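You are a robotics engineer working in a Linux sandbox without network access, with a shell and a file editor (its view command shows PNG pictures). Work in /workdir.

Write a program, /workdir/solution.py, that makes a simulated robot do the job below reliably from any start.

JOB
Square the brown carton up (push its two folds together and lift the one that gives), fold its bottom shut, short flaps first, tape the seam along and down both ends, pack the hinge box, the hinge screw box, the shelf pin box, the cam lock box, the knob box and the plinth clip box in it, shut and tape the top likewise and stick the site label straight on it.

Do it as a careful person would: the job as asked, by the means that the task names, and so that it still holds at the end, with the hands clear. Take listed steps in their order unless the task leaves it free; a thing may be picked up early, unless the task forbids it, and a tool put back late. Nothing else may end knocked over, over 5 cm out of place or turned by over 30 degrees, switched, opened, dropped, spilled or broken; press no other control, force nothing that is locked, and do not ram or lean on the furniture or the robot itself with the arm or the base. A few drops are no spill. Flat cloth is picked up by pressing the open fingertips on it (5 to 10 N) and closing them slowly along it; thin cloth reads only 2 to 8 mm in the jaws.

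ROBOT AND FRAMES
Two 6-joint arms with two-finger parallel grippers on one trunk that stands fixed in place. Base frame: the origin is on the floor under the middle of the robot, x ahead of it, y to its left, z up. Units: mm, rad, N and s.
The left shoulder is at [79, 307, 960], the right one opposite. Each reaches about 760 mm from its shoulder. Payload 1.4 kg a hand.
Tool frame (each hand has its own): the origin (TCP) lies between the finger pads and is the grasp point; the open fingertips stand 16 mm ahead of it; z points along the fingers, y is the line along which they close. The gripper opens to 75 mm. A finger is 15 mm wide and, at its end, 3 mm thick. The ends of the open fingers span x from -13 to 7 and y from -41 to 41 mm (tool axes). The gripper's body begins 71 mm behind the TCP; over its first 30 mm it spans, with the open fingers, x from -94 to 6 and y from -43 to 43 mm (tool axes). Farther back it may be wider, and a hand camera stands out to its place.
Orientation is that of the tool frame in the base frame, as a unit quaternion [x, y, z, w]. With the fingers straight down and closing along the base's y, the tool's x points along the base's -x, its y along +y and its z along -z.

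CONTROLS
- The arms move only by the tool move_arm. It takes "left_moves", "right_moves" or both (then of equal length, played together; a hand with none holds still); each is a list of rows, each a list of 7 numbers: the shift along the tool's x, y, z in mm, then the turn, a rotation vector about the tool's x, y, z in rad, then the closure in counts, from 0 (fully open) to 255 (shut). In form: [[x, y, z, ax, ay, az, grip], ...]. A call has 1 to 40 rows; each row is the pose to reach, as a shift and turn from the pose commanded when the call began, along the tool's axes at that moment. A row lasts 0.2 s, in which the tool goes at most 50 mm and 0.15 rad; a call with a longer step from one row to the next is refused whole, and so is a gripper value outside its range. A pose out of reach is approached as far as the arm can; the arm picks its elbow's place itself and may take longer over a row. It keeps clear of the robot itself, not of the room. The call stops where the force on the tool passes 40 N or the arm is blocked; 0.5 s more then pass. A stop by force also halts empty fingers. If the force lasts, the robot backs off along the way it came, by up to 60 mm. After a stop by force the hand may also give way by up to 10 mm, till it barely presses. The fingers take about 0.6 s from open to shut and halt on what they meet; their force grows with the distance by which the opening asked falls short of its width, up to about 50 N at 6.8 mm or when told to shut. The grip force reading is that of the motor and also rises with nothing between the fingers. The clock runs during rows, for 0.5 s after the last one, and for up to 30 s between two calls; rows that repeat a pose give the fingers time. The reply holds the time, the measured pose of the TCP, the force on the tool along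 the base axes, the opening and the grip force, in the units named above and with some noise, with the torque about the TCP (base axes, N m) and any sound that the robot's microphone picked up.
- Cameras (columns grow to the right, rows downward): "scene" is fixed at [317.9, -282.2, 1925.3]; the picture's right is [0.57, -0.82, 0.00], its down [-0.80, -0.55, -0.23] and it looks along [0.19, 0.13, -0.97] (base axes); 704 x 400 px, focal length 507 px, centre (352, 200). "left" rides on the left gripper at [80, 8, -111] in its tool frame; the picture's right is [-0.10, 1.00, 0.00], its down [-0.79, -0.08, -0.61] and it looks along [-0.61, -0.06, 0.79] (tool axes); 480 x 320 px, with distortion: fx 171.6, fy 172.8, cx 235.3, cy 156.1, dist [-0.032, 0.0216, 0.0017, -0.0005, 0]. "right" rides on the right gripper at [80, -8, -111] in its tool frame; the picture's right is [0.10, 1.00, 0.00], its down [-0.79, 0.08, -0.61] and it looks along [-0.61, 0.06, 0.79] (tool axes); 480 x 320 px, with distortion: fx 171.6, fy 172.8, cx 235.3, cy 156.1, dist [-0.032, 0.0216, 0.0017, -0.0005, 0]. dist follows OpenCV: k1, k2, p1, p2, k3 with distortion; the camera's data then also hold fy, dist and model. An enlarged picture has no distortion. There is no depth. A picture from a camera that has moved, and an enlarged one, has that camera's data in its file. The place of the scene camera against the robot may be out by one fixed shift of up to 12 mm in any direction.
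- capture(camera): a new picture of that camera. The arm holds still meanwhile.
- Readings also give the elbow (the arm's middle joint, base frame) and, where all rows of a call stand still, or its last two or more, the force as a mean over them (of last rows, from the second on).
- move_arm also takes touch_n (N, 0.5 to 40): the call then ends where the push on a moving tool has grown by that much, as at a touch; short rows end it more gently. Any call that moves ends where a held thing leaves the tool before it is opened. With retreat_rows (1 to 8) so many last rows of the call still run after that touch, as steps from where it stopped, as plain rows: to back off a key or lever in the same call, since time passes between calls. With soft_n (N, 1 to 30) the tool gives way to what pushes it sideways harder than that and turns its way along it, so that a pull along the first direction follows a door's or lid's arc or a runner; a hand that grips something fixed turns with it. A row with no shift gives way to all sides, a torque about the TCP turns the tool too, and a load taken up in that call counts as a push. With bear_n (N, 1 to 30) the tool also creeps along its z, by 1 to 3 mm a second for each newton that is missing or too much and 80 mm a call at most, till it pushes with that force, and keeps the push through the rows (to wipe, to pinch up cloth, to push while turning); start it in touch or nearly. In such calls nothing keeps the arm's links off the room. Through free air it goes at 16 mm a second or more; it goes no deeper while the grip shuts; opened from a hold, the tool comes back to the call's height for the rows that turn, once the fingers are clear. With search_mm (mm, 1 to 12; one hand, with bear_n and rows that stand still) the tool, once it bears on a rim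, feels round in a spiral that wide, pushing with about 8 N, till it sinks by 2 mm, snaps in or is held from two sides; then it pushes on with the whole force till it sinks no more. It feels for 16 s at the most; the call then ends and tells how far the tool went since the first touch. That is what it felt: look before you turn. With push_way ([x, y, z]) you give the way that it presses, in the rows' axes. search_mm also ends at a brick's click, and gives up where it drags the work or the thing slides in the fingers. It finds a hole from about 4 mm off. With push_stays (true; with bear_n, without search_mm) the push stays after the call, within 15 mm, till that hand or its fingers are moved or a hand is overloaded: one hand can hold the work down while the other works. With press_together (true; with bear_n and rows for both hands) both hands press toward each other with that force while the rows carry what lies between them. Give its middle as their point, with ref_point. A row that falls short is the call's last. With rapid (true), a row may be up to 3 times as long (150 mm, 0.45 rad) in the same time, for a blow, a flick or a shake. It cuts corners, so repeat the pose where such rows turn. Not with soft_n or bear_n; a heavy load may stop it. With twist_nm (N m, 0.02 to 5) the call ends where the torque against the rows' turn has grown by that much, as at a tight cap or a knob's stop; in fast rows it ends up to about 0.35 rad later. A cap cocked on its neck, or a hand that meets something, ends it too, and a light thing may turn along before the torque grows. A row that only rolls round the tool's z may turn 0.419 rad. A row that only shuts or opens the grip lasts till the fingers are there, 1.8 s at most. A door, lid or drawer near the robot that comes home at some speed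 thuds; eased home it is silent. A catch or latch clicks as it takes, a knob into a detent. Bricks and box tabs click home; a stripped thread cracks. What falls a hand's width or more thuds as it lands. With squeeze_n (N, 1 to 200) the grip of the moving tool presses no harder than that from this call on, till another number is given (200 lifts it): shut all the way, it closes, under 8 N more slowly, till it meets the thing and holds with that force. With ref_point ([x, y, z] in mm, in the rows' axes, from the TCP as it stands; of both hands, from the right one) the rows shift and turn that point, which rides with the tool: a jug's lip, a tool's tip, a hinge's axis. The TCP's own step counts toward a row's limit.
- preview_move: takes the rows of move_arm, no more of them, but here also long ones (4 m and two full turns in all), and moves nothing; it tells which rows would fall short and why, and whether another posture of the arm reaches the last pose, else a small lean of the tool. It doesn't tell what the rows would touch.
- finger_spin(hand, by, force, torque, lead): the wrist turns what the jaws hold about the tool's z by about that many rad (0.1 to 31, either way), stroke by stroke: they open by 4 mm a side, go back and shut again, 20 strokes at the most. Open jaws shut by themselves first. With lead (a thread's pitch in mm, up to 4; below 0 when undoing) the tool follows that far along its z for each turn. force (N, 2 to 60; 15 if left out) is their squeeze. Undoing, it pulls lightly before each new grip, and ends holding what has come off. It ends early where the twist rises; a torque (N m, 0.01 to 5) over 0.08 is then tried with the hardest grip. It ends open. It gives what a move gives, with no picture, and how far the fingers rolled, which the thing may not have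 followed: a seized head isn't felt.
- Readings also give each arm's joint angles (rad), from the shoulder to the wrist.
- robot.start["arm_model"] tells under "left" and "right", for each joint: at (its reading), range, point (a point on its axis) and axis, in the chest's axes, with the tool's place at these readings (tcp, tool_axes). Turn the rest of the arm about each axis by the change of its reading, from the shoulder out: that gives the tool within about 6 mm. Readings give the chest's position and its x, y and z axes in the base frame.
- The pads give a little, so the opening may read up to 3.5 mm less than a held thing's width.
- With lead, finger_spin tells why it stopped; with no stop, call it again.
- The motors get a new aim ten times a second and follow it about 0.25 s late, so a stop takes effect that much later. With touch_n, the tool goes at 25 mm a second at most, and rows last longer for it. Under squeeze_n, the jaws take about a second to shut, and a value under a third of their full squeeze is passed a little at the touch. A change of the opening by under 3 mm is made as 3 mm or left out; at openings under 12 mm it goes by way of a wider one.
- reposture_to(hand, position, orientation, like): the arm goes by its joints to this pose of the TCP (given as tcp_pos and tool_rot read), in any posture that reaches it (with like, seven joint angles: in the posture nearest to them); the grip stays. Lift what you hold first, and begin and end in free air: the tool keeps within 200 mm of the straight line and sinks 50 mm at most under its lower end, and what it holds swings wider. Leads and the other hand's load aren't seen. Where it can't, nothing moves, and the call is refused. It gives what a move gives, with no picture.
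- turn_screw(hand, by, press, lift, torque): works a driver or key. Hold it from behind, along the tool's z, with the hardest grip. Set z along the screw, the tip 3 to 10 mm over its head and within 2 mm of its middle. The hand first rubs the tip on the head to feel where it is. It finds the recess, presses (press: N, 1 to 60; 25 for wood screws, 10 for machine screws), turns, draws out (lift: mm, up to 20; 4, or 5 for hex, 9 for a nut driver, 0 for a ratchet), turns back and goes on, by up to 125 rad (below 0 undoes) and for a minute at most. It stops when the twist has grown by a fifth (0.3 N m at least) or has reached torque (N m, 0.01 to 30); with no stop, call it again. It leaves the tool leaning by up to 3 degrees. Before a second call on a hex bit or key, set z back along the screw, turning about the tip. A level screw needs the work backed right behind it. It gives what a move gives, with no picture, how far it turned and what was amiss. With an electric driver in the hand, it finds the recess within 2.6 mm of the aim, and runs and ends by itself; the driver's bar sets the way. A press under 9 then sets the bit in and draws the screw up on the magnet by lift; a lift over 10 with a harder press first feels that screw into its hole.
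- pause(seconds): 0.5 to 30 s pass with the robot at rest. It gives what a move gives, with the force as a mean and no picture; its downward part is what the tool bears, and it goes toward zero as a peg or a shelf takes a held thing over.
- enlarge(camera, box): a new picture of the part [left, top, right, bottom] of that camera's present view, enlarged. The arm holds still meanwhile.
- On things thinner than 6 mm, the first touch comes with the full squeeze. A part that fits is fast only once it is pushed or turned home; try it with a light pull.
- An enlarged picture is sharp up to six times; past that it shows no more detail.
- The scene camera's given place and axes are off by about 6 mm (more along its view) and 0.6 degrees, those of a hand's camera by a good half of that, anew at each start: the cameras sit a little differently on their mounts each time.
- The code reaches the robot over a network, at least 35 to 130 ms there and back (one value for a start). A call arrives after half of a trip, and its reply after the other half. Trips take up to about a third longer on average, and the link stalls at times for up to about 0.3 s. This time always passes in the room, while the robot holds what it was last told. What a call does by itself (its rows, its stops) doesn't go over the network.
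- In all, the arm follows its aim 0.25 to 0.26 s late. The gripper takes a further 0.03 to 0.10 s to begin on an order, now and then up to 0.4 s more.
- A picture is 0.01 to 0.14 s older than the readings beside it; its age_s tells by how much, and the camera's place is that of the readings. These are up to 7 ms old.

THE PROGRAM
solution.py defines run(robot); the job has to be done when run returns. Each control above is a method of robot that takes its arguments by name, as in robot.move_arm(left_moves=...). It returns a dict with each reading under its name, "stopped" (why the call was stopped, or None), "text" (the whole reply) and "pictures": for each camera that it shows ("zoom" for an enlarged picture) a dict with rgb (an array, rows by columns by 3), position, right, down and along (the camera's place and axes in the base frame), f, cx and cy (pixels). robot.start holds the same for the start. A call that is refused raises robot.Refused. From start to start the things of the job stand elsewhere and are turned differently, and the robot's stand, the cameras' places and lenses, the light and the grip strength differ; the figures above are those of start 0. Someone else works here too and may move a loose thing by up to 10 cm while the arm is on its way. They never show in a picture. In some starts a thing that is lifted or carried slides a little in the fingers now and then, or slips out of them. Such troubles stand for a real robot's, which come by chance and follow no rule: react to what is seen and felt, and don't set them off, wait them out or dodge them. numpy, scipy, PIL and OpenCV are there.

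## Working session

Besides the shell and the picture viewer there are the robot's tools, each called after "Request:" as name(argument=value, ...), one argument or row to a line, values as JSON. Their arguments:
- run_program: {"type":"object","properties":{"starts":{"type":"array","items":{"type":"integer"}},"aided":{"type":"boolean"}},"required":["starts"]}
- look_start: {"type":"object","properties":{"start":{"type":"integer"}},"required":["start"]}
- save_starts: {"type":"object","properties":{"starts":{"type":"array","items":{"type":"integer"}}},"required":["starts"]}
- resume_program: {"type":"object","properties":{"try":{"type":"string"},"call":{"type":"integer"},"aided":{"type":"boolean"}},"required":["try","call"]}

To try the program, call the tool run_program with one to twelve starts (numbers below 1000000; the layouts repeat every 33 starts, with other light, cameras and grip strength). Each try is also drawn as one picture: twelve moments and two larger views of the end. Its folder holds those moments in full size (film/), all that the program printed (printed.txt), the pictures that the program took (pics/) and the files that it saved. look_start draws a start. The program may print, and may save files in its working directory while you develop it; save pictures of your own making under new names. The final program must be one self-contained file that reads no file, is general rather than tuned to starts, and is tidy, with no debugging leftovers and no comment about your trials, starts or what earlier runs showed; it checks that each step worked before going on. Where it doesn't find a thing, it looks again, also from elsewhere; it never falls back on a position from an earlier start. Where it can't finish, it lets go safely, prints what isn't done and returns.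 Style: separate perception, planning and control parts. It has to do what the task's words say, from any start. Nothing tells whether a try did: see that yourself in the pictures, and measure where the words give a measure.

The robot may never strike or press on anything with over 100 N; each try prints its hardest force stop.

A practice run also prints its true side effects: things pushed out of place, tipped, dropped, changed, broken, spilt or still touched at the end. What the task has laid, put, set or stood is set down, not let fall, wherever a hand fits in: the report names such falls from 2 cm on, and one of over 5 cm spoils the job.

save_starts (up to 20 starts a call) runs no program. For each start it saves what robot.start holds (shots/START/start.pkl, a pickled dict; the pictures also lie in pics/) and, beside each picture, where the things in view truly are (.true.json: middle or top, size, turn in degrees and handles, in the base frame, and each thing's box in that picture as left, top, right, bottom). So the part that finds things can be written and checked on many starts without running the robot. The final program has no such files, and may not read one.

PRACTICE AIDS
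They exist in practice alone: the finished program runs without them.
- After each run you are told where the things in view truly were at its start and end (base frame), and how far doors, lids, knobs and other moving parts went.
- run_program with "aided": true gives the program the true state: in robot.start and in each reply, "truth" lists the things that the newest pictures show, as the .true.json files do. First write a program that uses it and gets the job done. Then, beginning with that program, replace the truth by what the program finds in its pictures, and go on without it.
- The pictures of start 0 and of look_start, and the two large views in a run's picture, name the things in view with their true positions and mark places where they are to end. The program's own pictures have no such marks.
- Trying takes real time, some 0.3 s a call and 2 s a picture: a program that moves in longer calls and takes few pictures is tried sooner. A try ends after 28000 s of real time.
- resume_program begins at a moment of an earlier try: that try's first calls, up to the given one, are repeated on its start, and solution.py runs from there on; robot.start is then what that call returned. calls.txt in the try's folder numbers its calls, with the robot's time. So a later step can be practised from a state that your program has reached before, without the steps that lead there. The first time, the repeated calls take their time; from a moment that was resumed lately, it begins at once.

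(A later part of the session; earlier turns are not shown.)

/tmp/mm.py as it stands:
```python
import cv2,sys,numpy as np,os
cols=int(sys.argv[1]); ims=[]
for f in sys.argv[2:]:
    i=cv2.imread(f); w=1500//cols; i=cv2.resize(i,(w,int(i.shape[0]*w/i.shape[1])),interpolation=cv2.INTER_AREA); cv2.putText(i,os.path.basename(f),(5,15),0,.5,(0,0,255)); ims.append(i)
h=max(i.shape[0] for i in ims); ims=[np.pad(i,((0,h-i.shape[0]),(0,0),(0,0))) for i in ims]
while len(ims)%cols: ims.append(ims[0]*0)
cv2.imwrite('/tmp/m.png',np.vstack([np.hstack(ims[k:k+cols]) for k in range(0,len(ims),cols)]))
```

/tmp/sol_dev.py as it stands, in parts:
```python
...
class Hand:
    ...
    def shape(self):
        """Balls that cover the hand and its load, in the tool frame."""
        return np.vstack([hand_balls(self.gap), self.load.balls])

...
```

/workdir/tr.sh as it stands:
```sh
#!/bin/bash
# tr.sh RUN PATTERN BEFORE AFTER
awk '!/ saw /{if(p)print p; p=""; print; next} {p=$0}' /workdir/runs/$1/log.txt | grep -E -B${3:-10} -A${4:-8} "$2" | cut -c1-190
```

Request:
run_program(
  starts=[132,133,134,135,136,137,138,139],
  aided=true,
)

```text
start 132: the program ran to its end; ended at 1017 s after 628 calls; force stops 0; side effects: none; picture: runs/131_start132/film.png
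truly, at the start (base frame, mm): hinge box middle [407.0, 112.0, 758.0], turned -112.0 degrees; brown carton inside top [500.0, -270.0, 828.0], turned -90.0 degrees; hinge screw box middle [386.0, -28.0, 756.0], turned 164.0 degrees; shelf pin box middle [461.0, -96.0, 754.0], turned -159.0 degrees; cam lock box middle [628.0, 78.0, 757.0], turned -86.0 degrees; knob box middle [531.0, 67.0, 759.0], turned -2.0 degrees; plinth clip box middle [542.0, -88.0, 757.0], turned -89.0 degrees; site label middle [665.0, -25.0, 815.0], turned -90.0 degrees; brown carton left bottom flap middle [455.0, -235.0, 749.0], turned to 0.0 degrees (shut 90.0, open 0.0); brown carton front bottom flap middle [451.0, -270.0, 742.0], turned to 0.0 degrees (shut 90.0, open 0.0); brown carton left wall middle [545.0, -235.0, 749.0], turned to 2.0 degrees (shut 90.0, open 0.0); brown carton back bottom flap middle [451.0, -440.0, 752.0], turned to 0.0 degrees (shut 90.0, open 0.0); brown carton back wall middle [545.0, -440.0, 752.0], turned to 178.0 degrees (shut 90.0, open 0.0); brown carton left top flap middle [635.0, -235.0, 749.0], turned to 0.0 degrees (shut 90.0, open 0.0); brown carton front top flap middle [639.0, -270.0, 742.0], turned to 0.0 degrees (shut 90.0, open 0.0); brown carton back top flap middle [639.0, -440.0, 752.0], turned to 0.0 degrees (shut 90.0, open 0.0)
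truly, at the end (base frame, mm): hinge box middle [476.0, -377.0, 765.0], turned -157.0 degrees; hinge screw box middle [540.0, -356.0, 763.0], turned 24.0 degrees; shelf pin box middle [447.0, -309.0, 759.0], turned -151.0 degrees; knob box middle [446.0, -319.0, 799.0], turned -156.0 degrees; plinth clip box middle [508.0, -305.0, 797.0], turned -154.0 degrees; site label middle [442.0, -321.0, 845.0], turned -156.0 degrees
truly, parts that move: brown carton left bottom flap turns from 90 (shut) to 0 (open) degrees: 0 at the start, 0 to 164.1 on the way, 89.7 at the end; brown carton front bottom flap turns from 90 (shut) to 0 (open) degrees: 0 at the start, -1.3 to 90.3 on the way, 90 at the end; brown carton left wall turns from 90 (shut) to 0 (open) degrees: 2 at the start, 2 to 135 on the way, 89.5 at the end; brown carton back bottom flap turns from 90 (shut) to 0 (open) degrees: 0 at the start, -2.2 to 90.3 on the way, 90 at the end; brown carton back wall turns from 90 (shut) to 0 (open) degrees: 178 at the start, 45 to 178 on the way, 90.5 at the end; brown carton left top flap turns from 90 (shut) to 0 (open) degrees: 0 at the start, -1.4 to 162.7 on the way, 89.9 at the end; brown carton front top flap turns from 90 (shut) to 0 (open) degrees: 0 at the start, -1.9 to 90.3 on the way, 90.2 at the end; brown carton back top flap turns from 90 (shut) to 0 (open) degrees: 0 at the start, 0 to 90.3 on the way, 90.2 at the end
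Trying again, since stopped in row 6 (left hand): the held thing left the tool; the commanded pose is now the measured one.
The carton is packed, taped and labelled.

start 133: the program ran to its end; ended at 1069 s after 673 calls; force stops 0; side effects: none; picture: runs/131_start133/film.png
truly, at the start (base frame, mm): brown carton middle [385.0, -95.0, 742.0], turned -93.0 degrees; hinge box middle [336.0, 270.0, 758.0], turned -89.0 degrees; brown carton inside top [340.0, -92.0, 828.0], turned -93.0 degrees; hinge screw box middle [264.0, 112.0, 756.0], turned 108.0 degrees; shelf pin box middle [404.0, 91.0, 754.0], turned -110.0 degrees; cam lock box middle [299.0, 385.0, 757.0], turned -45.0 degrees; knob box middle [438.0, 190.0, 759.0], turned 79.0 degrees; plinth clip box middle [453.0, 321.0, 757.0], turned -178.0 degrees; site label middle [574.0, 140.0, 815.0], turned -70.0 degrees; brown carton left bottom flap middle [297.0, -55.0, 749.0], turned to 0.0 degrees (shut 90.0, open 0.0); brown carton front bottom flap middle [291.0, -90.0, 742.0], turned to 0.0 degrees (shut 90.0, open 0.0); brown carton left wall middle [387.0, -60.0, 749.0], turned to 2.0 degrees (shut 90.0, open 0.0); brown carton back bottom flap middle [282.0, -260.0, 752.0], turned to 0.0 degrees (shut 90.0, open 0.0); brown carton left top flap middle [476.0, -64.0, 749.0], turned to 0.0 degrees (shut 90.0, open 0.0); brown carton front top flap middle [479.0, -99.0, 742.0], turned to 0.0 degrees (shut 90.0, open 0.0); brown carton back wall middle [376.0, -264.0, 752.0], turned to 178.0 degrees (shut 90.0, open 0.0)
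truly, at the end (base frame, mm): brown carton middle [596.0, -252.0, 792.0], turned -72.0 degrees; hinge box middle [507.0, -356.0, 765.0], turned -164.0 degrees; brown carton inside top [514.0, -280.0, 748.0], turned -72.0 degrees; hinge screw box middle [572.0, -343.0, 763.0], turned 18.0 degrees; shelf pin box middle [483.0, -282.0, 759.0], turned 20.0 degrees; cam lock box middle [540.0, -271.0, 762.0], turned -160.0 degrees; knob box middle [484.0, -297.0, 799.0], turned 18.0 degrees; plinth clip box middle [545.0, -287.0, 797.0], turned 20.0 degrees; site label middle [480.0, -294.0, 845.0], turned -162.0 degrees
truly, parts that move: brown carton left bottom flap turns from 90 (shut) to 0 (open) degrees: 0 at the start, 0 to 165.8 on the way, 89.7 at the end; brown carton front bottom flap turns from 90 (shut) to 0 (open) degrees: 0 at the start, -1.5 to 90.3 on the way, 90 at the end; brown carton left wall turns from 90 (shut) to 0 (open) degrees: 2 at the start, 2 to 135 on the way, 89.6 at the end; brown carton back bottom flap turns from 90 (shut) to 0 (open) degrees: 0 at the start, -2.8 to 90.3 on the way, 90 at the end; brown carton left top flap turns from 90 (shut) to 0 (open) degrees: 0 at the start, -1.5 to 166.1 on the way, 90 at the end; brown carton front top flap turns from 90 (shut) to 0 (open) degrees: 0 at the start, -1.9 to 90.3 on the way, 90.2 at the end; brown carton back wall turns from 90 (shut) to 0 (open) degrees: 178 at the start, 45 to 178 on the way, 90.4 at the end; brown carton back top flap turns from 90 (shut) to 0 (open) degrees: 0 at the start, -0.2 to 90.3 on the way, 90.2 at the end
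Trying again, since the fingers did not close on the hinge screw box as they should.
The carton is packed, taped and labelled.

start 134: the program ran to its end; ended at 1035 s after 660 calls; force stops 0; side effects: none; picture: runs/131_start134/film.png
truly, at the start (base frame, mm): brown carton middle [481.0, -240.0, 742.0], turned -76.0 degrees; hinge box middle [548.0, 54.0, 758.0], turned -91.0 degrees; brown carton inside top [437.0, -250.0, 828.0], turned -76.0 degrees; hinge screw box middle [421.0, 53.0, 756.0], turned 4.0 degrees; shelf pin box middle [445.0, -51.0, 754.0], turned 4.0 degrees; cam lock box middle [676.0, 164.0, 757.0], turned 67.0 degrees; knob box middle [525.0, 242.0, 759.0], turned 78.0 degrees; plinth clip box middle [547.0, -47.0, 757.0], turned 71.0 degrees; site label middle [668.0, 19.0, 815.0], turned -98.0 degrees; brown carton left bottom flap middle [385.0, -227.0, 749.0], turned to 0.0 degrees (shut 90.0, open 0.0); brown carton front bottom flap middle [389.0, -262.0, 742.0], turned to 0.0 degrees (shut 90.0, open 0.0); brown carton left wall middle [472.0, -205.0, 749.0], turned to 2.0 degrees (shut 90.0, open 0.0); brown carton back bottom flap middle [429.0, -427.0, 752.0], turned to 0.0 degrees (shut 90.0, open 0.0); brown carton back wall middle [521.0, -405.0, 752.0], turned to 178.0 degrees (shut 90.0, open 0.0); brown carton left top flap middle [560.0, -184.0, 749.0], turned to 0.0 degrees (shut 90.0, open 0.0); brown carton front top flap middle [572.0, -218.0, 742.0], turned to 0.0 degrees (shut 90.0, open 0.0)
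truly, at the end (base frame, mm): brown carton middle [564.0, -285.0, 792.0], turned -67.0 degrees; hinge box middle [483.0, -392.0, 765.0], turned -157.0 degrees; brown carton inside top [485.0, -319.0, 748.0], turned -67.0 degrees; hinge screw box middle [547.0, -376.0, 763.0], turned -157.0 degrees; shelf pin box middle [453.0, -326.0, 759.0], turned -154.0 degrees; plinth clip box middle [515.0, -320.0, 797.0], turned 25.0 degrees; site label middle [452.0, -338.0, 845.0], turned -156.0 degrees
truly, parts that move: brown carton left bottom flap turns from 90 (shut) to 0 (open) degrees: 0 at the start, 0 to 163.7 on the way, 89.7 at the end; brown carton front bottom flap turns from 90 (shut) to 0 (open) degrees: 0 at the start, -1.5 to 90.3 on the way, 90 at the end; brown carton left wall turns from 90 (shut) to 0 (open) degrees: 2 at the start, 2 to 135 on the way, 89.6 at the end; brown carton back bottom flap turns from 90 (shut) to 0 (open) degrees: 0 at the start, -3.2 to 90.3 on the way, 90 at the end; brown carton back wall turns from 90 (shut) to 0 (open) degrees: 178 at the start, 45 to 178 on the way, 90.4 at the end; brown carton left top flap turns from 90 (shut) to 0 (open) degrees: 0 at the start, -1.5 to 161.8 on the way, 89.9 at the end; brown carton front top flap turns from 90 (shut) to 0 (open) degrees: 0 at the start, -1.6 to 90.3 on the way, 90.2 at the end; brown carton back top flap turns from 90 (shut) to 0 (open) degrees: 0 at the start, -0.2 to 90.3 on the way, 90.2 at the end
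Trying again, since a box is not where it was.
Trying again, since stopped in row 7 (right hand): the held thing left the tool; the commanded pose is now the measured one.
The carton is packed, taped and labelled.

start 135: the program ran to its end; ended at 975 s after 623 calls; force stops 0; side effects: none; picture: runs/131_start135/film.png
truly, at the start (base frame, mm): brown carton middle [518.0, -265.0, 742.0], turned -86.0 degrees; hinge box middle [443.0, 200.0, 758.0], turned -129.0 degrees; brown carton inside top [473.0, -268.0, 828.0], turned -86.0 degrees; hinge screw box middle [398.0, 26.0, 756.0], turned -151.0 degrees; shelf pin box middle [428.0, -93.0, 754.0], turned -96.0 degrees; cam lock box middle [556.0, 168.0, 757.0], turned -64.0 degrees; knob box middle [546.0, 57.0, 759.0], turned -117.0 degrees; plinth clip box middle [525.0, -75.0, 757.0], turned -117.0 degrees; site label middle [726.0, -72.0, 815.0], turned -62.0 degrees; brown carton left bottom flap middle [426.0, -236.0, 749.0], turned to 0.0 degrees (shut 90.0, open 0.0); brown carton front bottom flap middle [424.0, -271.0, 742.0], turned to 0.0 degrees (shut 90.0, open 0.0); brown carton left wall middle [516.0, -230.0, 749.0], turned to 2.0 degrees (shut 90.0, open 0.0); brown carton back bottom flap middle [436.0, -441.0, 752.0], turned to 0.0 degrees (shut 90.0, open 0.0); brown carton back wall middle [529.0, -434.0, 752.0], turned to 178.0 degrees (shut 90.0, open 0.0); brown carton left top flap middle [605.0, -224.0, 749.0], turned to 0.0 degrees (shut 90.0, open 0.0); brown carton front top flap middle [611.0, -259.0, 742.0], turned to 0.0 degrees (shut 90.0, open 0.0)
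truly, at the end (base frame, mm): brown carton middle [562.0, -282.0, 792.0], turned -66.0 degrees; hinge box middle [483.0, -392.0, 765.0], turned -157.0 degrees; hinge screw box middle [546.0, -375.0, 763.0], turned 23.0 degrees; shelf pin box middle [457.0, -324.0, 757.0], turned -156.0 degrees; cam lock box middle [511.0, -305.0, 762.0], turned -155.0 degrees; knob box middle [457.0, -334.0, 798.0], turned -157.0 degrees; plinth clip box middle [518.0, -322.0, 797.0], turned -155.0 degrees; site label middle [448.0, -334.0, 845.0], turned 24.0 degrees
truly, parts that move: brown carton left bottom flap turns from 90 (shut) to 0 (open) degrees: 0 at the start, 0 to 166.3 on the way, 89.7 at the end; brown carton front bottom flap turns from 90 (shut) to 0 (open) degrees: 0 at the start, -1.4 to 90.3 on the way, 90 at the end; brown carton left wall turns from 90 (shut) to 0 (open) degrees: 2 at the start, 2 to 135 on the way, 89.4 at the end; brown carton back bottom flap turns from 90 (shut) to 0 (open) degrees: 0 at the start, -2.7 to 90.3 on the way, 90 at the end; brown carton back wall turns from 90 (shut) to 0 (open) degrees: 178 at the start, 45 to 178 on the way, 90.6 at the end; brown carton left top flap turns from 90 (shut) to 0 (open) degrees: 0 at the start, -1.5 to 162.5 on the way, 89.9 at the end; brown carton front top flap turns from 90 (shut) to 0 (open) degrees: 0 at the start, -1.8 to 90.3 on the way, 90.2 at the end; brown carton back top flap turns from 90 (shut) to 0 (open) degrees: 0 at the start, -0.1 to 90.3 on the way, 90.2 at the end
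The carton is packed, taped and labelled.

start 136: the program ran to its end; ended at 975 s after 639 calls; force stops 0; side effects: none; picture: runs/131_start136/film.png
truly, at the start (base frame, mm): brown carton middle [477.0, -218.0, 742.0], turned -90.0 degrees; hinge box middle [575.0, 232.0, 758.0], turned 59.0 degrees; brown carton inside top [432.0, -218.0, 828.0], turned -90.0 degrees; hinge screw box middle [467.0, 20.0, 756.0], turned 159.0 degrees; shelf pin box middle [348.0, 40.0, 754.0], turned 98.0 degrees; cam lock box middle [464.0, 226.0, 757.0], turned 9.0 degrees; knob box middle [354.0, 206.0, 759.0], turned 80.0 degrees; plinth clip box middle [454.0, 121.0, 757.0], turned -38.0 degrees; site label middle [616.0, 72.0, 815.0], turned -103.0 degrees; brown carton left bottom flap middle [387.0, -183.0, 749.0], turned to 0.0 degrees (shut 90.0, open 0.0); brown carton front bottom flap middle [383.0, -218.0, 742.0], turned to 0.0 degrees (shut 90.0, open 0.0); brown carton left wall middle [477.0, -183.0, 749.0], turned to 2.0 degrees (shut 90.0, open 0.0); brown carton left top flap middle [567.0, -183.0, 749.0], turned to 0.0 degrees (shut 90.0, open 0.0); brown carton back bottom flap middle [383.0, -388.0, 752.0], turned to 0.0 degrees (shut 90.0, open 0.0); brown carton front top flap middle [570.0, -218.0, 742.0], turned to 0.0 degrees (shut 90.0, open 0.0); brown carton back wall middle [477.0, -388.0, 752.0], turned to 178.0 degrees (shut 90.0, open 0.0)
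truly, at the end (base frame, mm): brown carton middle [543.0, -271.0, 792.0], turned -67.0 degrees; hinge screw box middle [525.0, -364.0, 763.0], turned 24.0 degrees; shelf pin box middle [438.0, -313.0, 757.0], turned 24.0 degrees; cam lock box middle [490.0, -293.0, 762.0], turned -156.0 degrees; knob box middle [430.0, -323.0, 797.0], turned 23.0 degrees; plinth clip box middle [494.0, -306.0, 797.0], turned -156.0 degrees; site label middle [430.0, -324.0, 845.0], turned -157.0 degrees
truly, parts that move: brown carton left bottom flap turns from 90 (shut) to 0 (open) degrees: 0 at the start, 0 to 161.2 on the way, 89.7 at the end; brown carton front bottom flap turns from 90 (shut) to 0 (open) degrees: 0 at the start, -1.2 to 90.3 on the way, 90 at the end; brown carton left wall turns from 90 (shut) to 0 (open) degrees: 2 at the start, 2 to 135 on the way, 89.6 at the end; brown carton left top flap turns from 90 (shut) to 0 (open) degrees: 0 at the start, -1.3 to 160.9 on the way, 89.9 at the end; brown carton back bottom flap turns from 90 (shut) to 0 (open) degrees: 0 at the start, -5 to 90.3 on the way, 90 at the end; brown carton front top flap turns from 90 (shut) to 0 (open) degrees: 0 at the start, -1.8 to 90.3 on the way, 90.2 at the end; brown carton back wall turns from 90 (shut) to 0 (open) degrees: 178 at the start, 45 to 178 on the way, 90.4 at the end; brown carton back top flap turns from 90 (shut) to 0 (open) degrees: 0 at the start, -0.7 to 90.3 on the way, 90.2 at the end
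The carton is packed, taped and labelled.

start 137: the program ran to its end; ended at 979 s after 634 calls; force stops 0; side effects: none; picture: runs/131_start137/film.png
truly, at the start (base frame, mm): brown carton middle [491.0, -179.0, 742.0], turned -87.0 degrees; hinge box middle [349.0, 276.0, 758.0], turned 18.0 degrees; brown carton inside top [446.0, -181.0, 828.0], turned -87.0 degrees; hinge screw box middle [313.0, 66.0, 756.0], turned 134.0 degrees; shelf pin box middle [443.0, 217.0, 754.0], turned -127.0 degrees; cam lock box middle [551.0, 259.0, 757.0], turned -156.0 degrees; knob box middle [423.0, 130.0, 759.0], turned -94.0 degrees; plinth clip box middle [450.0, 45.0, 757.0], turned 151.0 degrees; site label middle [556.0, 46.0, 815.0], turned -104.0 degrees; brown carton left bottom flap middle [399.0, -149.0, 749.0], turned to 0.0 degrees (shut 90.0, open 0.0); brown carton front bottom flap middle [397.0, -184.0, 742.0], turned to 0.0 degrees (shut 90.0, open 0.0); brown carton left wall middle [489.0, -144.0, 749.0], turned to 2.0 degrees (shut 90.0, open 0.0); brown carton back bottom flap middle [406.0, -354.0, 752.0], turned to 0.0 degrees (shut 90.0, open 0.0); brown carton left top flap middle [579.0, -139.0, 749.0], turned to 0.0 degrees (shut 90.0, open 0.0); brown carton front top flap middle [585.0, -174.0, 742.0], turned to 0.0 degrees (shut 90.0, open 0.0); brown carton back wall middle [500.0, -349.0, 752.0], turned to 178.0 degrees (shut 90.0, open 0.0)
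truly, at the end (base frame, mm): brown carton middle [570.0, -267.0, 792.0], turned -66.0 degrees; hinge box middle [489.0, -377.0, 765.0], turned -157.0 degrees; hinge screw box middle [551.0, -356.0, 763.0], turned 25.0 degrees; shelf pin box middle [463.0, -309.0, 759.0], turned -154.0 degrees; knob box middle [466.0, -322.0, 799.0], turned -157.0 degrees; plinth clip box middle [522.0, -307.0, 797.0], turned -154.0 degrees; site label middle [457.0, -323.0, 845.0], turned -156.0 degrees
truly, parts that move: brown carton left bottom flap turns from 90 (shut) to 0 (open) degrees: 0 at the start, 0 to 164.5 on the way, 89.7 at the end; brown carton front bottom flap turns from 90 (shut) to 0 (open) degrees: 0 at the start, -1.5 to 90.3 on the way, 90 at the end; brown carton left wall turns from 90 (shut) to 0 (open) degrees: 2 at the start, 2 to 135 on the way, 89.5 at the end; brown carton back bottom flap turns from 90 (shut) to 0 (open) degrees: 0 at the start, -4.9 to 90.3 on the way, 90 at the end; brown carton left top flap turns from 90 (shut) to 0 (open) degrees: 0 at the start, -1.5 to 160.9 on the way, 89.9 at the end; brown carton front top flap turns from 90 (shut) to 0 (open) degrees: 0 at the start, -1.8 to 90.3 on the way, 90.2 at the end; brown carton back wall turns from 90 (shut) to 0 (open) degrees: 178 at the start, 45 to 178 on the way, 90.5 at the end; brown carton back top flap turns from 90 (shut) to 0 (open) degrees: 0 at the start, -0.1 to 90.3 on the way, 90.2 at the end
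The carton is packed, taped and labelled.

start 138: the program ran to its end; ended at 852 s after 534 calls; force stops 0; side effects: none; picture: runs/131_start138/film.png
truly, at the start (base frame, mm): brown carton middle [459.0, -214.0, 742.0], turned -100.0 degrees; hinge box middle [340.0, 280.0, 758.0], turned -74.0 degrees; brown carton inside top [415.0, -207.0, 828.0], turned -100.0 degrees; hinge screw box middle [466.0, 149.0, 756.0], turned -168.0 degrees; shelf pin box middle [394.0, 94.0, 754.0], turned 2.0 degrees; cam lock box middle [480.0, 8.0, 757.0], turned 107.0 degrees; knob box middle [643.0, 168.0, 759.0], turned 159.0 degrees; plinth clip box middle [318.0, 106.0, 757.0], turned 102.0 degrees; site label middle [610.0, 3.0, 815.0], turned -55.0 degrees; brown carton left bottom flap middle [376.0, -164.0, 749.0], turned to 0.0 degrees (shut 90.0, open 0.0); brown carton front bottom flap middle [366.0, -198.0, 742.0], turned to 0.0 degrees (shut 90.0, open 0.0); brown carton left wall middle [465.0, -180.0, 749.0], turned to 2.0 degrees (shut 90.0, open 0.0); brown carton back bottom flap middle [338.0, -366.0, 752.0], turned to 0.0 degrees (shut 90.0, open 0.0); brown carton back wall middle [430.0, -382.0, 752.0], turned to 178.0 degrees (shut 90.0, open 0.0); label feeder middle [631.0, 18.0, 777.0], turned -55.0 degrees; brown carton left top flap middle [553.0, -195.0, 749.0], turned to 0.0 degrees (shut 90.0, open 0.0)
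truly, at the end (base frame, mm): brown carton middle [560.0, -274.0, 792.0], turned -69.0 degrees; hinge box middle [477.0, -387.0, 765.0], turned -159.0 degrees; brown carton inside top [479.0, -305.0, 748.0], turned -69.0 degrees; hinge screw box middle [541.0, -368.0, 763.0], turned -159.0 degrees; shelf pin box middle [454.0, -314.0, 757.0], turned 23.0 degrees; cam lock box middle [506.0, -294.0, 762.0], turned 21.0 degrees; knob box middle [514.0, -312.0, 799.0], turned 21.0 degrees; plinth clip box middle [454.0, -326.0, 795.0], turned 18.0 degrees; site label middle [610.0, 3.0, 815.0], turned -55.0 degrees; brown carton back top flap middle [399.0, -342.0, 886.0], turned to -1.5 degrees (shut 90.0, open 0.0)
truly, parts that move: brown carton left bottom flap turns from 90 (shut) to 0 (open) degrees: 0 at the start, 0 to 164.6 on the way, 89.7 at the end; brown carton front bottom flap turns from 90 (shut) to 0 (open) degrees: 0 at the start, -1.1 to 90.3 on the way, 90 at the end; brown carton left wall turns from 90 (shut) to 0 (open) degrees: 2 at the start, 2 to 135 on the way, 87.7 at the end; brown carton back bottom flap turns from 90 (shut) to 0 (open) degrees: 0 at the start, -4.9 to 90.3 on the way, 90 at the end; brown carton back wall turns from 90 (shut) to 0 (open) degrees: 178 at the start, 45 to 178 on the way, 92.3 at the end; brown carton left top flap turns from 90 (shut) to 0 (open) degrees: 0 at the start, -1.5 to 125.4 on the way, 69.5 at the end; brown carton front top flap turns from 90 (shut) to 0 (open) degrees: 0 at the start, -2.4 to 1.6 on the way, 0.3 at the end; brown carton back top flap turns from 90 (shut) to 0 (open) degrees: 0 at the start, -1.7 to 1.4 on the way, -1.5 at the end
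Trying again, since the fingers did not close on the cam lock box as they should.
Trying again, since a flap did not stay bent.
Trying again, since the fingers missed the flap.
Stopped, since list index out of range. Not done: fold the top, tape the top, stick the label on, smooth the label down, put the tape gun back, take the hands away.

start 139: the program ran to its end; ended at 995 s after 680 calls; force stops 0; side effects: none; picture: runs/131_start139/film.png
truly, at the start (base frame, mm): brown carton middle [411.0, -120.0, 742.0], turned -90.0 degrees; hinge box middle [405.0, 319.0, 758.0], turned -64.0 degrees; brown carton inside top [366.0, -120.0, 828.0], turned -90.0 degrees; hinge screw box middle [342.0, 158.0, 756.0], turned 165.0 degrees; shelf pin box middle [289.0, 64.0, 754.0], turned 177.0 degrees; cam lock box middle [524.0, 317.0, 757.0], turned -143.0 degrees; knob box middle [295.0, 280.0, 759.0], turned 122.0 degrees; plinth clip box middle [437.0, 108.0, 757.0], turned -72.0 degrees; site label middle [580.0, 127.0, 815.0], turned -111.0 degrees; brown carton left bottom flap middle [321.0, -84.0, 749.0], turned to 0.0 degrees (shut 90.0, open 0.0); brown carton front bottom flap middle [317.0, -119.0, 742.0], turned to 0.0 degrees (shut 90.0, open 0.0); brown carton left wall middle [411.0, -85.0, 749.0], turned to 2.0 degrees (shut 90.0, open 0.0); brown carton back bottom flap middle [316.0, -289.0, 752.0], turned to 0.0 degrees (shut 90.0, open 0.0); brown carton left top flap middle [501.0, -85.0, 749.0], turned to 0.0 degrees (shut 90.0, open 0.0); brown carton front top flap middle [505.0, -121.0, 742.0], turned to 0.0 degrees (shut 90.0, open 0.0); brown carton back wall middle [410.0, -290.0, 752.0], turned to 178.0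 degrees (shut 90.0, open 0.0)
truly, at the end (base frame, mm): brown carton middle [544.0, -265.0, 792.0], turned -71.0 degrees; hinge box middle [458.0, -371.0, 765.0], turned -160.0 degrees; brown carton inside top [462.0, -293.0, 748.0], turned -71.0 degrees; hinge screw box middle [521.0, -354.0, 763.0], turned 19.0 degrees; shelf pin box middle [435.0, -297.0, 759.0], turned 20.0 degrees; cam lock box middle [491.0, -284.0, 762.0], turned -161.0 degrees; knob box middle [433.0, -315.0, 799.0], turned 19.0 degrees; plinth clip box middle [495.0, -298.0, 797.0], turned -160.0 degrees; site label middle [426.0, -310.0, 845.0], turned -161.0 degrees
truly, parts that move: brown carton left bottom flap turns from 90 (shut) to 0 (open) degrees: 0 at the start, 0 to 162.4 on the way, 89.7 at the end; brown carton front bottom flap turns from 90 (shut) to 0 (open) degrees: 0 at the start, -3.3 to 90.3 on the way, 90 at the end; brown carton left wall turns from 90 (shut) to 0 (open) degrees: 2 at the start, 2 to 135 on the way, 89.5 at the end; brown carton back bottom flap turns from 90 (shut) to 0 (open) degrees: 0 at the start, -1.5 to 90.3 on the way, 90 at the end; brown carton left top flap turns from 90 (shut) to 0 (open) degrees: 0 at the start, -1.4 to 161.7 on the way, 89.9 at the end; brown carton front top flap turns from 90 (shut) to 0 (open) degrees: 0 at the start, -2.2 to 90.3 on the way, 90.2 at the end; brown carton back wall turns from 90 (shut) to 0 (open) degrees: 178 at the start, 45 to 178 on the way, 90.5 at the end; brown carton back top flap turns from 90 (shut) to 0 (open) degrees: 0 at the start, 0 to 90.3 on the way, 90.2 at the end
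Trying again, since the hinge box is not where it was.
The carton is packed, taped and labelled.
```

```bash
cd /workdir/runs/131_start138; /workdir/tr.sh 131_start138 "checkpoint 15" 0 80; ls peek_* | tail -8; python3 /tmp/mm.py 3 $(ls peek_* | tail -6)
```

```text
== checkpoint 15 call 471 t748 -> bend_short_flaps
plan RightFlap(68) 1.00 LeftFlap(35 -85) 1.00
[476]  saw carton by srl [0.29, 0.88] at 480,-300/22 moved 0,-2/-0.4 spread 93 flaps -1,0,0,1
plan Straddle(73) 1.00
[479] bent | r tip 506,-380,870 lag 12,-9,17 push -3,3,-1 g2.5
[480] right flap | l tip 437,-186,807 lag -2,10,-8 push 2,-5,-3 g0.0 | r tip 485,-346,825 lag 21,-5,24 push 0,1,-8 g50.2
    truth: carton 561,-270,792 yaw -68.0 tilt 90, bw 92, lbf 90, lw 88, rtf 103, rw 88
[482] braced | l tip 437,-186,807 lag -2,10,-8 push 2,-5,-2 g0.0 | r tip 512,-402,819 lag 6,5,38 push 1,0,-12 g52.5
    truth: carton 561,-270,792 yaw -68.0 tilt 90, bw 92, lbf 90, lw 88, rbf 90, rtf 103
[485] left flap | l tip 464,-248,802 lag 23,-30,63 push 1,-1,-7 g0.0 | r tip 511,-402,817 lag 1,12,36 push 1,-1,-11 g52.8
    truth: carton 561,-270,792 yaw -68.0 tilt 90, bbf 90, fbf 90, lbf 90, ltf 125, lw 88, rbf 90, rtf 103
[491]  saw carton by srl [0.3, 0.88] at 484,-305/21 moved 4,-5/-1.1 spread 93 flaps 5,7,1,0
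    truth: carton 561,-270,792 yaw -68.0 tilt 90, bw 92, lbf 90, ltf 70, lw 88, rtf 62
TROUBLE 491 a flap did not stay bent
    truth: carton 561,-270,792 yaw -68.0 tilt 90, lbf 90, ltf 70, lw 88, rbf 90, rtf 62
[500]  saw carton by srl [0.31, 0.89] at 483,-304/22 moved -1,1/0.7 spread 93 flaps 15,18,0,0
    truth: carton 561,-270,792 yaw -68.0 tilt 90, bw 92, ltf 70, lw 88, rtf 62
plan RightFlap(75) 1.00 LeftFlap(35 -85) 1.00
[505]  saw carton by srl [0.27, 0.81] at 483,-303/22 moved 0,1/0.1 spread 92 flaps 15,17,0,0
plan Straddle(73) 1.00
TROUBLE 508 the fingers missed the flap
    truth: carton 563,-273,792 yaw -68.0 tilt 90, fbf 90, lbf 90, ltf 70, lw 88, rtf 62
[517]  saw carton by srl [0.35, 0.9] at 486,-306/22 moved 3,-3/-0.4 spread 93 flaps 19,36,-1,0
    truth: carton 563,-273,792 yaw -68.0 tilt 90, bw 92, ltf 70, lw 88, rtf 62
plan Drag(90) 0.98
[529]  saw carton by srl [0.29, 0.86] at 481,-307/21 moved 11,-7/-3.3 spread 93 flaps 20,56,-2,-1
    truth: carton 560,-274,792 yaw -69.0 tilt 90, bbf 90, bw 92, ltf 70, lw 88, rtf 62
GAVE UP 529 Traceback (most recent call last):
  File "solution.py", line 3467, in run
    self.persist(*step)
    ~~~~~~~~~~~~^^^^^^^
  File "solution.py", line 3409, in persist
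    return step()
  File "solution.py", line 3000, in bend_short_flaps
    right = self.plan(RightFlap, Carton.RIGHT, start=max(0, self.carton.flaps[Carton.RIGHT] / DEG))
  File "solution.py", line 2995, in plan
    return self.planner.suit(kind(self.carton.crease(flap), **given), self.carton)
           ~~~~~~~~~~~~~~~~~^^^^^^^^^^^^^^^^^^^^^^^^^^^^^^^^^^^^^^^^^^^^^^^^^^^^^^
  File "solution.py", line 1934, in suit
    return manoeuvre.suited(self.arms, Obstacles(self.world.blocks(*touched), balls))
           ~~~~~~~~~~~~~~~~^^^^^^^^^^^^^^^^^^^^^^^^^^^^^^^^^^^^^^^^^^^^^^^^^^^^^^^^^^
  File "solution.py", line 1323, in suited
    best, found = choose(options, ease_of, lambda ranks: 0.06 * sum(ranks))
                  ~~~~~~^^^^^^^^^^^^^^^^^^^^^^^^^^^^^^^^^^^^^^^^^^^^^^^^^^^
  File "solution.py", line 455, in choose
    found = ease_of(option)
  File "solution.py", line 1319, in ease_of
    return min(ease(arm, trial.outline(), obstacles, trial.load()), trial.aptness(),
                         ~~~~~~~~~~~~~^^
  File "solution.py", line 1541, in outline
    return [*self.entry(), self.bending()[-1], self.pushing()[-1], *self.leaving()]
                           ~~~~~~~~~~~~~~^^^^
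IndexError: list index out of range

peek_0418.jpg
peek_0434.jpg
peek_0469.jpg
peek_0481.jpg
peek_0483.jpg
peek_0486.jpg
peek_0492.jpg
peek_0509.jpg
```

View /tmp/m.png

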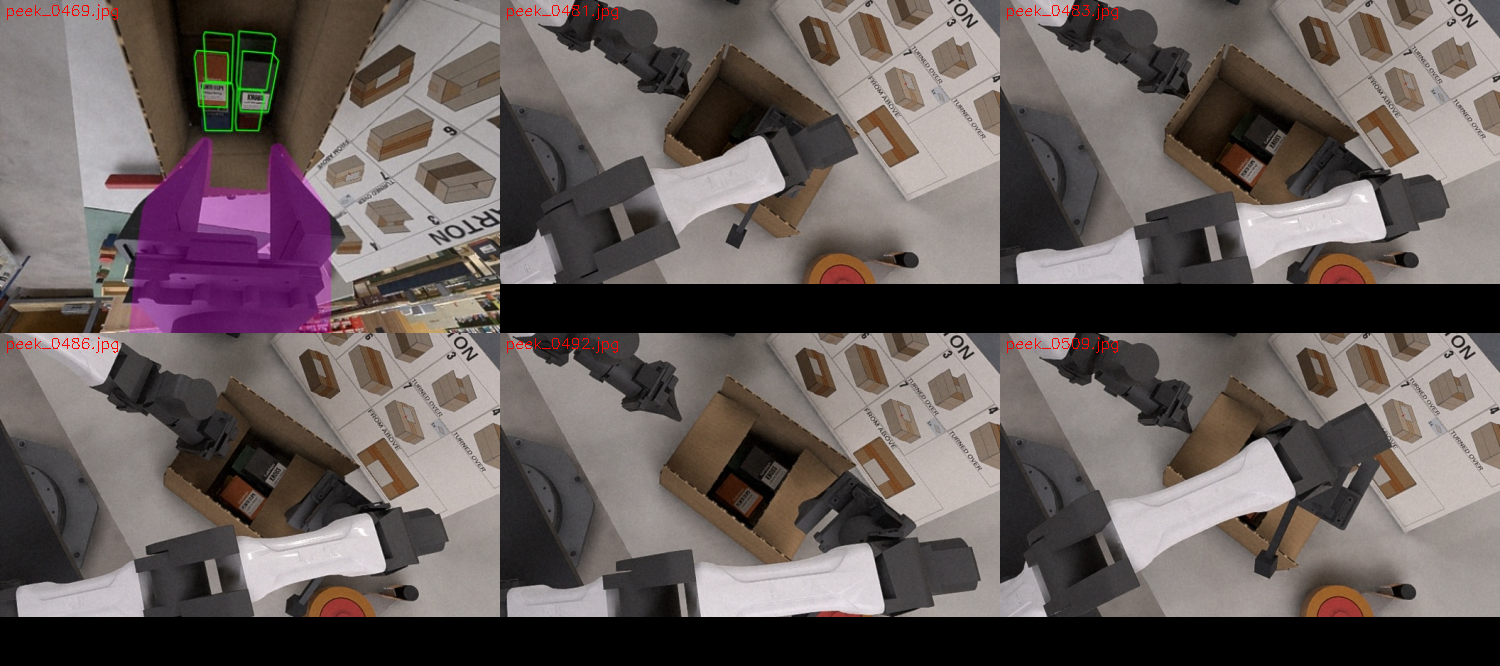

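```bash
cd /workdir; grep -E "^\[(49|50|51|52)[0-9]\]  saw" runs/131_start138/log.txt | cut -c1-140 | head -60; sed -n 222,345p dev/e_things.py; sed -n '/^class RightFlap/,/^class Straddle/p' dev/g_moves.py; sed -n '/^class Marks/,/^def fit_shape/p' dev/d_vision.py
```

```text
[491]  saw carton by srl [0.34, 0.85] at 484,-304/21 moved 4,-4/-1.1 spread 93 flaps 65,60,2,0
[491]  saw carton by srl [0.32, 0.85] at 483,-304/21 moved 3,-5/-1.4 spread 93 flaps 59,8,0,0
[491]  saw carton by srl [0.32, 0.87] at 484,-305/21 moved 4,-5/-1.1 spread 93 flaps 5,63,1,0
[491]  saw carton by srl [0.3, 0.88] at 484,-305/21 moved 4,-5/-1.1 spread 93 flaps 5,7,1,0
[500]  saw carton by srl [0.31, 0.89] at 483,-304/22 moved -1,1/0.7 spread 93 flaps 15,18,0,0
[500]  saw carton by srl [0.3, 0.74] at 483,-304/22 moved -1,1/0.7 spread 93 flaps 8,8,0,50
[500]  saw carton by srl [0.31, 0.77] at 483,-304/22 moved -1,1/0.7 spread 93 flaps 2,18,51,0
[500]  saw carton by srl [0.31, 0.65] at 483,-304/22 moved -1,1/0.8 spread 93 flaps 7,8,40,50
[500]  saw carton by srl [0.37, 0.92] at 483,-304/22 moved -1,1/0.7 spread 93 flaps 8,55,-1,0
[500]  saw carton by srl [0.34, 0.75] at 483,-304/22 moved -1,1/0.7 spread 93 flaps 8,11,0,50
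[500]  saw carton by srl [0.35, 0.79] at 483,-304/22 moved -1,1/0.8 spread 93 flaps 2,57,64,0
[500]  saw carton by srl [0.33, 0.67] at 483,-304/22 moved -1,1/0.7 spread 93 flaps 7,56,65,51
[500]  saw carton by srl [0.36, 0.89] at 483,-304/22 moved -1,1/0.7 spread 93 flaps 54,34,-1,0
[500]  saw carton by srl [0.32, 0.74] at 483,-304/22 moved -1,1/0.7 spread 93 flaps 9,8,0,44
[500]  saw carton by srl [0.34, 0.77] at 483,-304/22 moved -1,1/0.8 spread 93 flaps 6,17,46,0
[500]  saw carton by srl [0.33, 0.64] at 483,-304/22 moved -1,1/0.8 spread 93 flaps 7,8,51,45
[500]  saw carton by srl [0.4, 0.91] at 483,-304/22 moved -1,1/0.7 spread 93 flaps 53,55,-1,0
[500]  saw carton by srl [0.35, 0.75] at 483,-304/22 moved -1,1/0.7 spread 93 flaps 10,11,0,49
[500]  saw carton by srl [0.36, 0.78] at 483,-304/22 moved -1,1/0.8 spread 93 flaps 5,45,35,0
[500]  saw carton by srl [0.36, 0.77] at 483,-304/22 moved -1,1/0.8 spread 93 flaps 5,37,50,0
[500]  saw carton by srl [0.31, 0.89] at 483,-304/22 moved -1,1/0.7 spread 93 flaps 15,18,0,0
[505]  saw carton by srl [0.27, 0.81] at 483,-303/22 moved 0,1/0.1 spread 92 flaps 15,17,0,0
[517]  saw carton by srl [0.35, 0.9] at 486,-306/22 moved 3,-3/-0.4 spread 93 flaps 19,36,-1,0
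[517]  saw carton by srl [0.33, 0.77] at 486,-306/22 moved 3,-3/-0.4 spread 93 flaps 9,35,-1,51
[517]  saw carton by srl [0.34, 0.79] at 486,-306/22 moved 3,-3/-0.3 spread 93 flaps 9,43,64,0
[517]  saw carton by srl [0.33, 0.68] at 486,-306/22 moved 3,-3/-0.3 spread 93 flaps 7,35,51,52
[517]  saw carton by srl [0.39, 0.9] at 486,-306/22 moved 3,-3/-0.4 spread 93 flaps 19,57,-1,0
[517]  saw carton by srl [0.35, 0.89] at 486,-307/22 moved 3,-3/-0.4 spread 93 flaps 14,9,-1,0
[517]  saw carton by srl [0.36, 0.81] at 486,-306/22 moved 3,-3/-0.2 spread 93 flaps 7,58,69,0
[517]  saw carton by srl [0.35, 0.82] at 486,-306/22 moved 3,-3/-0.2 spread 93 flaps 12,58,69,0
[517]  saw carton by srl [0.36, 0.9] at 486,-306/22 moved 3,-3/-0.4 spread 93 flaps 55,35,-1,0
[517]  saw carton by srl [0.33, 0.77] at 486,-306/22 moved 3,-3/-0.4 spread 93 flaps 26,36,-1,52
[517]  saw carton by srl [0.34, 0.8] at 486,-306/22 moved 3,-3/-0.3 spread 93 flaps 18,35,48,0
[517]  saw carton by srl [0.33, 0.68] at 486,-307/22 moved 3,-3/-0.3 spread 93 flaps 8,35,63,53
[517]  saw carton by srl [0.4, 0.9] at 486,-306/22 moved 3,-3/-0.4 spread 93 flaps 53,57,-1,0
[517]  saw carton by srl [0.35, 0.9] at 486,-306/22 moved 3,-3/-0.4 spread 93 flaps 19,58,-1,0
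[517]  saw carton by srl [0.36, 0.76] at 486,-306/22 moved 3,-3/-0.2 spread 93 flaps -6,57,69,0
[517]  saw carton by srl [0.35, 0.82] at 486,-306/22 moved 3,-3/-0.2 spread 93 flaps 17,58,69,0
[517]  saw carton by srl [0.35, 0.9] at 486,-306/22 moved 3,-3/-0.4 spread 93 flaps 19,36,-1,0
[521]  saw carton by srl [0.27, 0.85] at 485,-307/22 moved 0,-1/0.2 spread 93 flaps 19,41,-1,0
[529]  saw carton by srl [0.29, 0.86] at 481,-307/21 moved 11,-7/-3.3 spread 93 flaps 20,56,-2,-1

    def base(self):
        """While it lies: the frame under the middle of the wall that rests on the table."""
        return self.place.stepped((0, 85 * math.cos(self.spread), 0))

    def opened(self, spread, shift):
        """While it lies: how it would be with another spread, and shifted to the right."""
        return self.supposed(spread=spread, place=self.base().stepped((0, -shift - 85 * math.cos(spread), 0)))

    def laid_down(self, edge):
        """How it would lie with its shut end away from the robot and the end of its lowest flap at this frame."""
        return self.supposed(lying=True, taped=False, sealed=False, other_end_shut=True, spread=math.pi - self.spread,
                             flaps=np.zeros(4), place=edge.stepped((self.FLAP + self.HALF_HEIGHT, 0, 0)))

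    def standing(self, place, other_end_shut):
        return self.supposed(lying=False, spread=math.pi / 2, place=place, other_end_shut=other_end_shut)

    def top(self):
        """While it stands: the frame at the middle of the long flaps' creases."""
        return self.place.stepped((0, 0, self.depth() + self.HALF_HEIGHT))

    def crease(self, flap):
        """While it stands: the frame at the middle of a flap's crease, turned like its wall."""
        across, along = self.spans()
        x, y, _ = (along, -along, -across, across)[flap]
        short = flap in (self.LEFT, self.RIGHT)
        return self.top() @ Pose.flat(x, y, -4 * short, (self.spread - math.pi / 2) * short)

    def spans(self):
        """From its middle to the far wall and to the left wall."""
        sine = math.sin(self.spread)
        return vec(2 + 84 * sine, -85 * math.cos(self.spread), 0), EY * (120 + sine)

    def panels(self):
        """Each wall with its two flaps: their frames in that of its place, and two corners of each."""
        across, along = self.spans()
        for centre, half, height, flap in zip((along, -along, -across, across), (across, -across, along, -along),
                                              (47, 47, 51, 51), self.flaps):
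            wall, width = self.middle() @ Pose.aimed(centre, EZ, half), np.linalg.norm(half)
            leaf = (3 - width, -2, 0), (width - 3, 2, self.FLAP)
            yield wall, (-width, -2, -height), (width, 2, height)
            yield wall @ Pose((0, 0, height), turn(EX, flap)), *leaf
            yield wall @ Pose((0, 0, -height), turn(EX, math.pi / (1 + self.other_end_shut))), *leaf

    def solids(self):
        return [frame @ cuboid(low, high) for frame, low, high in self.panels()]

    def blocks(self):
        """Its panels; till it is shut, also its flaps where they would be had they sprung up again."""
        panels = list(self.panels())
        if self.flaps.min() < 80 * DEG and self.flaps.max() > 20 * DEG:
            panels += list(self.supposed(flaps=np.zeros(4)).panels())[1::3]
        return [Block(self.place @ frame, low, high) for frame, low, high in panels]

    def surrounds(self, point):
        return np.all(np.abs(self.place.inv() @ point)[:2] < (self.HALF_WIDTH, self.HALF_LENGTH))

    def screens(self, eye, point):
        """The corners of each panel that may hide a point from an eye."""
        frames = [(self.place @ frame, cuboid(low, high)) for frame, low, high in self.panels()]
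        return [frame @ corners for frame, corners in frames if np.prod((frame.inv() @ [eye, point])[:, 1]) < 0]

    def looks_sprung(self, flap, views):
        """From 0 to 1: how brown it is beyond the shut carton's outline, where this flap would show if it stood up."""
        frame, low, high = list(self.supposed(flaps=np.full(4, 52 * DEG)).panels())[3 * flap + 1]
        shown = [np.zeros(150)]
        for view in views:
            beyond = np.zeros_like(view.hidden)
            fill_hull(beyond, view.project(self.place @ frame @ cuboid(low, high)))
            fill_hull(beyond, view.project(self.supposed(flaps=np.full(4, 78 * DEG)).corners()), 0.0)
            shown.append(self.evidence(view)[beyond > view.hidden])
        return np.concatenate(shown).mean()

    def balls(self):
        """Small balls all over its board, in the base frame."""
        shares = np.array(list(itertools.product(np.linspace(0, 1, 7), [0.5], (0, 0.5, 1))))
        grids = [self.place @ frame @ (low * (1 - shares) + high * shares) for frame, low, high in self.panels()]
        return balls_at(np.vstack(grids), 3.0)

    def fit(self, sights, frame):
        def solids_of(values):
            place = Pose.flat(*values[:2], frame.p[2], values[2])
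            return [place @ solid for solid in self.supposed(spread=values[3], flaps=values[4:]).solids()]
        return fit_shape(sights, solids_of, (*frame.p[:2], frame.yaw, self.spread, *self.flaps),
                         (30, 30, 0.3, *self.doubt), (20, 12, 6, 3), self.spacing)

    def adopt(self, values, height):
        super().adopt(values, height)
        self.spread, self.flaps = values[3], values[4:]


class Gun(Thing):
    """The tape gun, lying on its plate; x runs from its handle to its head."""

    MIDDLE_HEIGHT, HANDLE_Y = 30.0, -20.0
    ROLL, ROLL_RADIUS, ROLLER = vec(31.5, 5, 30), 53.0, vec(136, -55.5, 30)
    WEIGHT, BALANCE = 4.6, vec(10, 0, 30)
    width = 22.0
    colours = ("scarlet", "amber")
    spacing, grid, vaguest, height_doubt = 6.0, 4.0, 2.5, 4.0
    strays, turns = 330, np.arange(-180, 180, 9) * DEG

    def __init__(self):
        roll = np.vstack([ring(self.ROLL_RADIUS, 24) + self.ROLL + EZ * z for z in (-24, 24.5)])
        super().__init__("tape gun", [roll, cuboid((-156, -31, 18), (-31, -9, 45))])

    @classmethod
    def load(cls, place):
        """The gun as the load of a hand in whose tool frame it has this place."""
        balls = [balls_at(ring(26, 6) + cls.ROLL, 33), balls_at([cls.ROLLER + EZ * z for z in (-16, 0, 16)], 14),
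                 [(100, -35, 22, 20)], balls_at([(x, cls.HANDLE_Y, 30) for x in range(-50, -150, -30)], 18)]
        return Load(placed(place, np.vstack(balls)), cls.WEIGHT, place @ cls.BALANCE)

    @classmethod
    def in_hand(cls, view, place):
        """The gun's place in the tool frame, going by its red hub in a view that is given in that frame.

        From the place given it may have turned about the pads and slid along itself.
        """
        hub, red = ring(35.5, 24) + cls.ROLL + EZ * 26, view.rgb[..., 0] + np.float32(1)

        def slid(values):
            return Pose(np.zeros(3), turn(EY, values[2])) @ place.stepped((*values[:2], 0))

class RightFlap(Manoeuvre):
    """The right hand pinches the right flap, bends it and pushes it down; the frame lies on its crease."""

    choices = dict(pitch=(75, 68, 61))
    REACH = 54.0

    def on(self, angle, lean, opening, reach=REACH, off=2.0, force=NO_FORCE):
        point = (-5, reach * sin(angle) - off * cos(angle), reach * cos(angle) + off * sin(angle))
        tip = vec(0, -max(opening, 4) / 2, 16)
        pose = facing(point, 0, self.pitch, 0, -lean, tip)
        return self.step(pose, opening, force, pose.inv() @ (-5, 0, 0) if opening == SHUT else tip)

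    def entry(self):
        """The fingers open the wider the more the flap leans, since its angle is then hard to see."""
        opening = min(OPEN, 50 + 2 * self.start)
        return [self.on(self.start, self.start, opening, reach, opening / 2) for reach in (108, self.REACH)]

    def pinch(self):
        return self.on(self.start, self.start, SHUT)

    def bending(self):
        rows = (10, 6), (25, 6), (40, 5), (52, 3)
        return [self.on(angle, angle, SHUT, force=-EZ * down) for angle, down in rows if angle > self.start]

    def pushing(self):
        rows = ((54, 52, 12, 2), (54, 52, 25, 3), (54, 52, 40, 4), (54, 52, 50, 5),
                (65, 30, 50, 7), (80, 10, 50, 8), (104, 0, 50, 8))
        return [self.on(angle, lean, opening, force=vec(0, 0.7 * cos(angle - 8), -sin(angle - 8)) * push)
                for angle, lean, opening, push in rows]

    def leaving(self):
        return [self.on(75, 0, 50), self.on(35, 0, 50, 75), self.on(20, 0, 50, 105)]

    def outline(self):
        return [*self.entry(), self.bending()[-1], self.pushing()[-1], *self.leaving()]


class LeftFlap(Manoeuvre):
    """The left fingertips fold the left flap, then back its wall; the frame lies on its crease."""

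    side, choices = "left", dict(pitch=(42, 35, 28, 21), heading=(-85, -75))
    FOLDING = ((-4, 65, 0, 0), (12, 63, 4, 1), (35, 57, 4.5, 2.5), (55, 42, 3.5, 4), (64, 20, 1.5, 5), (62, 0, 0, 6))

    def at(self, inward, up, push=0.0, down=0.0):
        pitch = np.interp(inward, (35, 60), (min(25, self.pitch), self.pitch))
        return self.step(facing((0, -inward, up), self.heading, pitch), SHUT, vec(0, -push, -down))

    def folding(self):
        """Rows of how far inward and up the fingertips are, and how hard they push inward and down."""
        return [*self.FOLDING, (60, 6 - 60 * sin(self.pitch - 6), -1, 6)]

    def backing(self):
        return [self.at(-30, -15), self.at(-5, -15)]

    def rising(self):
        return [self.at(-18, 0), self.at(-18, 65)]

    def leaving(self):
        return [self.at(60, 20), self.at(40, 50), self.at(-30, 50)]

    def outline(self):
        return [*self.backing(), *self.rising(), *(self.at(*row) for row in self.folding()[2:])]


class Straddle(Manoeuvre):
class Marks:
    """Points along the outline of convex solids, and where the evidence ends near each of them."""

    def __init__(self, view, evidence, solids, reach, spacing):
        self.view = view
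        corners = np.vstack(solids)
        pixels, cover = view.project(corners), np.zeros_like(view.hidden)
        ends, shares, first = [(0, 1)], [0.5], 0
        for solid in solids:
            own = pixels[first:first + len(solid)]
            fill_hull(cover, own)
            hull = cv2.convexHull(own.astype(np.float32), returnPoints=False)[:, 0] + first
            for a, b in zip(hull, np.roll(hull, -1)):
                length = np.linalg.norm(pixels[b] - pixels[a]) * view.mm_per_pixel(corners[a])
                count = min(round(length / spacing), 60)
                ends += [(a, b)] * count
                shares += [(k + 0.5) / count for k in range(count)]
            first += len(solid)
        self.ends, self.shares = np.array(ends), np.array(shares)[:, None]
        points = self.points(corners)
        along = pixels[self.ends[:, 1]] - pixels[self.ends[:, 0]]
        normals = along[:, ::-1] * (1, -1) / (np.linalg.norm(along, axis=1, keepdims=True) + 1e-9)
        marks, scale = view.project(points), view.mm_per_pixel(points)[:, None]
        offsets = np.arange(-reach - 4, reach + 4.1, 0.5)
        lines = marks[:, None] + (normals / scale)[:, None] * offsets[:, None]
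        covered = sample(view.hidden, lines, 1.0) > 0.1
        keep = (sample(cover, (marks + 2.5 * normals)[None])[0] < 0.5) & (scale[:, 0] * view.f[0] > 40)
        keep &= ~covered[:, np.abs(offsets) <= 3].any(1) & (np.arange(len(keep)) > 0)
        falls = -ndimage.gaussian_filter1d(sample(evidence, lines), 2.5, axis=1, order=1) * 6.3
        falls[ndimage.maximum_filter1d(covered, 9, axis=1)] = 0
        peaks = falls * (falls == ndimage.maximum_filter1d(falls, 5, axis=1))
        best = np.argmax(peaks * (1 - 0.5 * np.abs(offsets) / (reach + 2)), axis=1)[keep]
        crest = np.maximum(falls[keep] - 0.7 * falls[keep, best, None], 1e-9)
        crest = crest * (np.abs(offsets - offsets[best, None]) < 3)
        self.ends, self.shares, self.normals = self.ends[keep], self.shares[keep], (normals * scale)[keep]
        self.found = np.sum(lines[keep] * crest[..., None], 1) / crest.sum(1, keepdims=True)
        self.strong = falls[keep, best] > 0.25

    def points(self, corners):
        return corners[self.ends[:, 0]] * (1 - self.shares) + corners[self.ends[:, 1]] * self.shares

    def misses(self, corners):
        """How many millimetres the outline of these corners lies outside each clear edge."""
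        return np.sum((self.view.project(self.points(corners)) - self.found) * self.normals, 1)[self.strong]


Fit = collections.namedtuple("Fit", "values agreement spread")


def fit_shape(sights, solids_of, values, leeway, reaches=(10, 5, 3), spacing=8.0):
```

```bash
cd /workdir/runs/131_start138; python3 - <<'EOF'
import cv2,numpy as np
ims=[cv2.imread(f'saw_0{n}.jpg') for n in (491,500,505)]
w=max(i.shape[1] for i in ims)
cv2.imwrite('/tmp/m.png',np.vstack([np.pad(i,((0,0),(0,w-i.shape[1]),(0,0))) for i in ims]))
EOF
```

```text
(no output)
```

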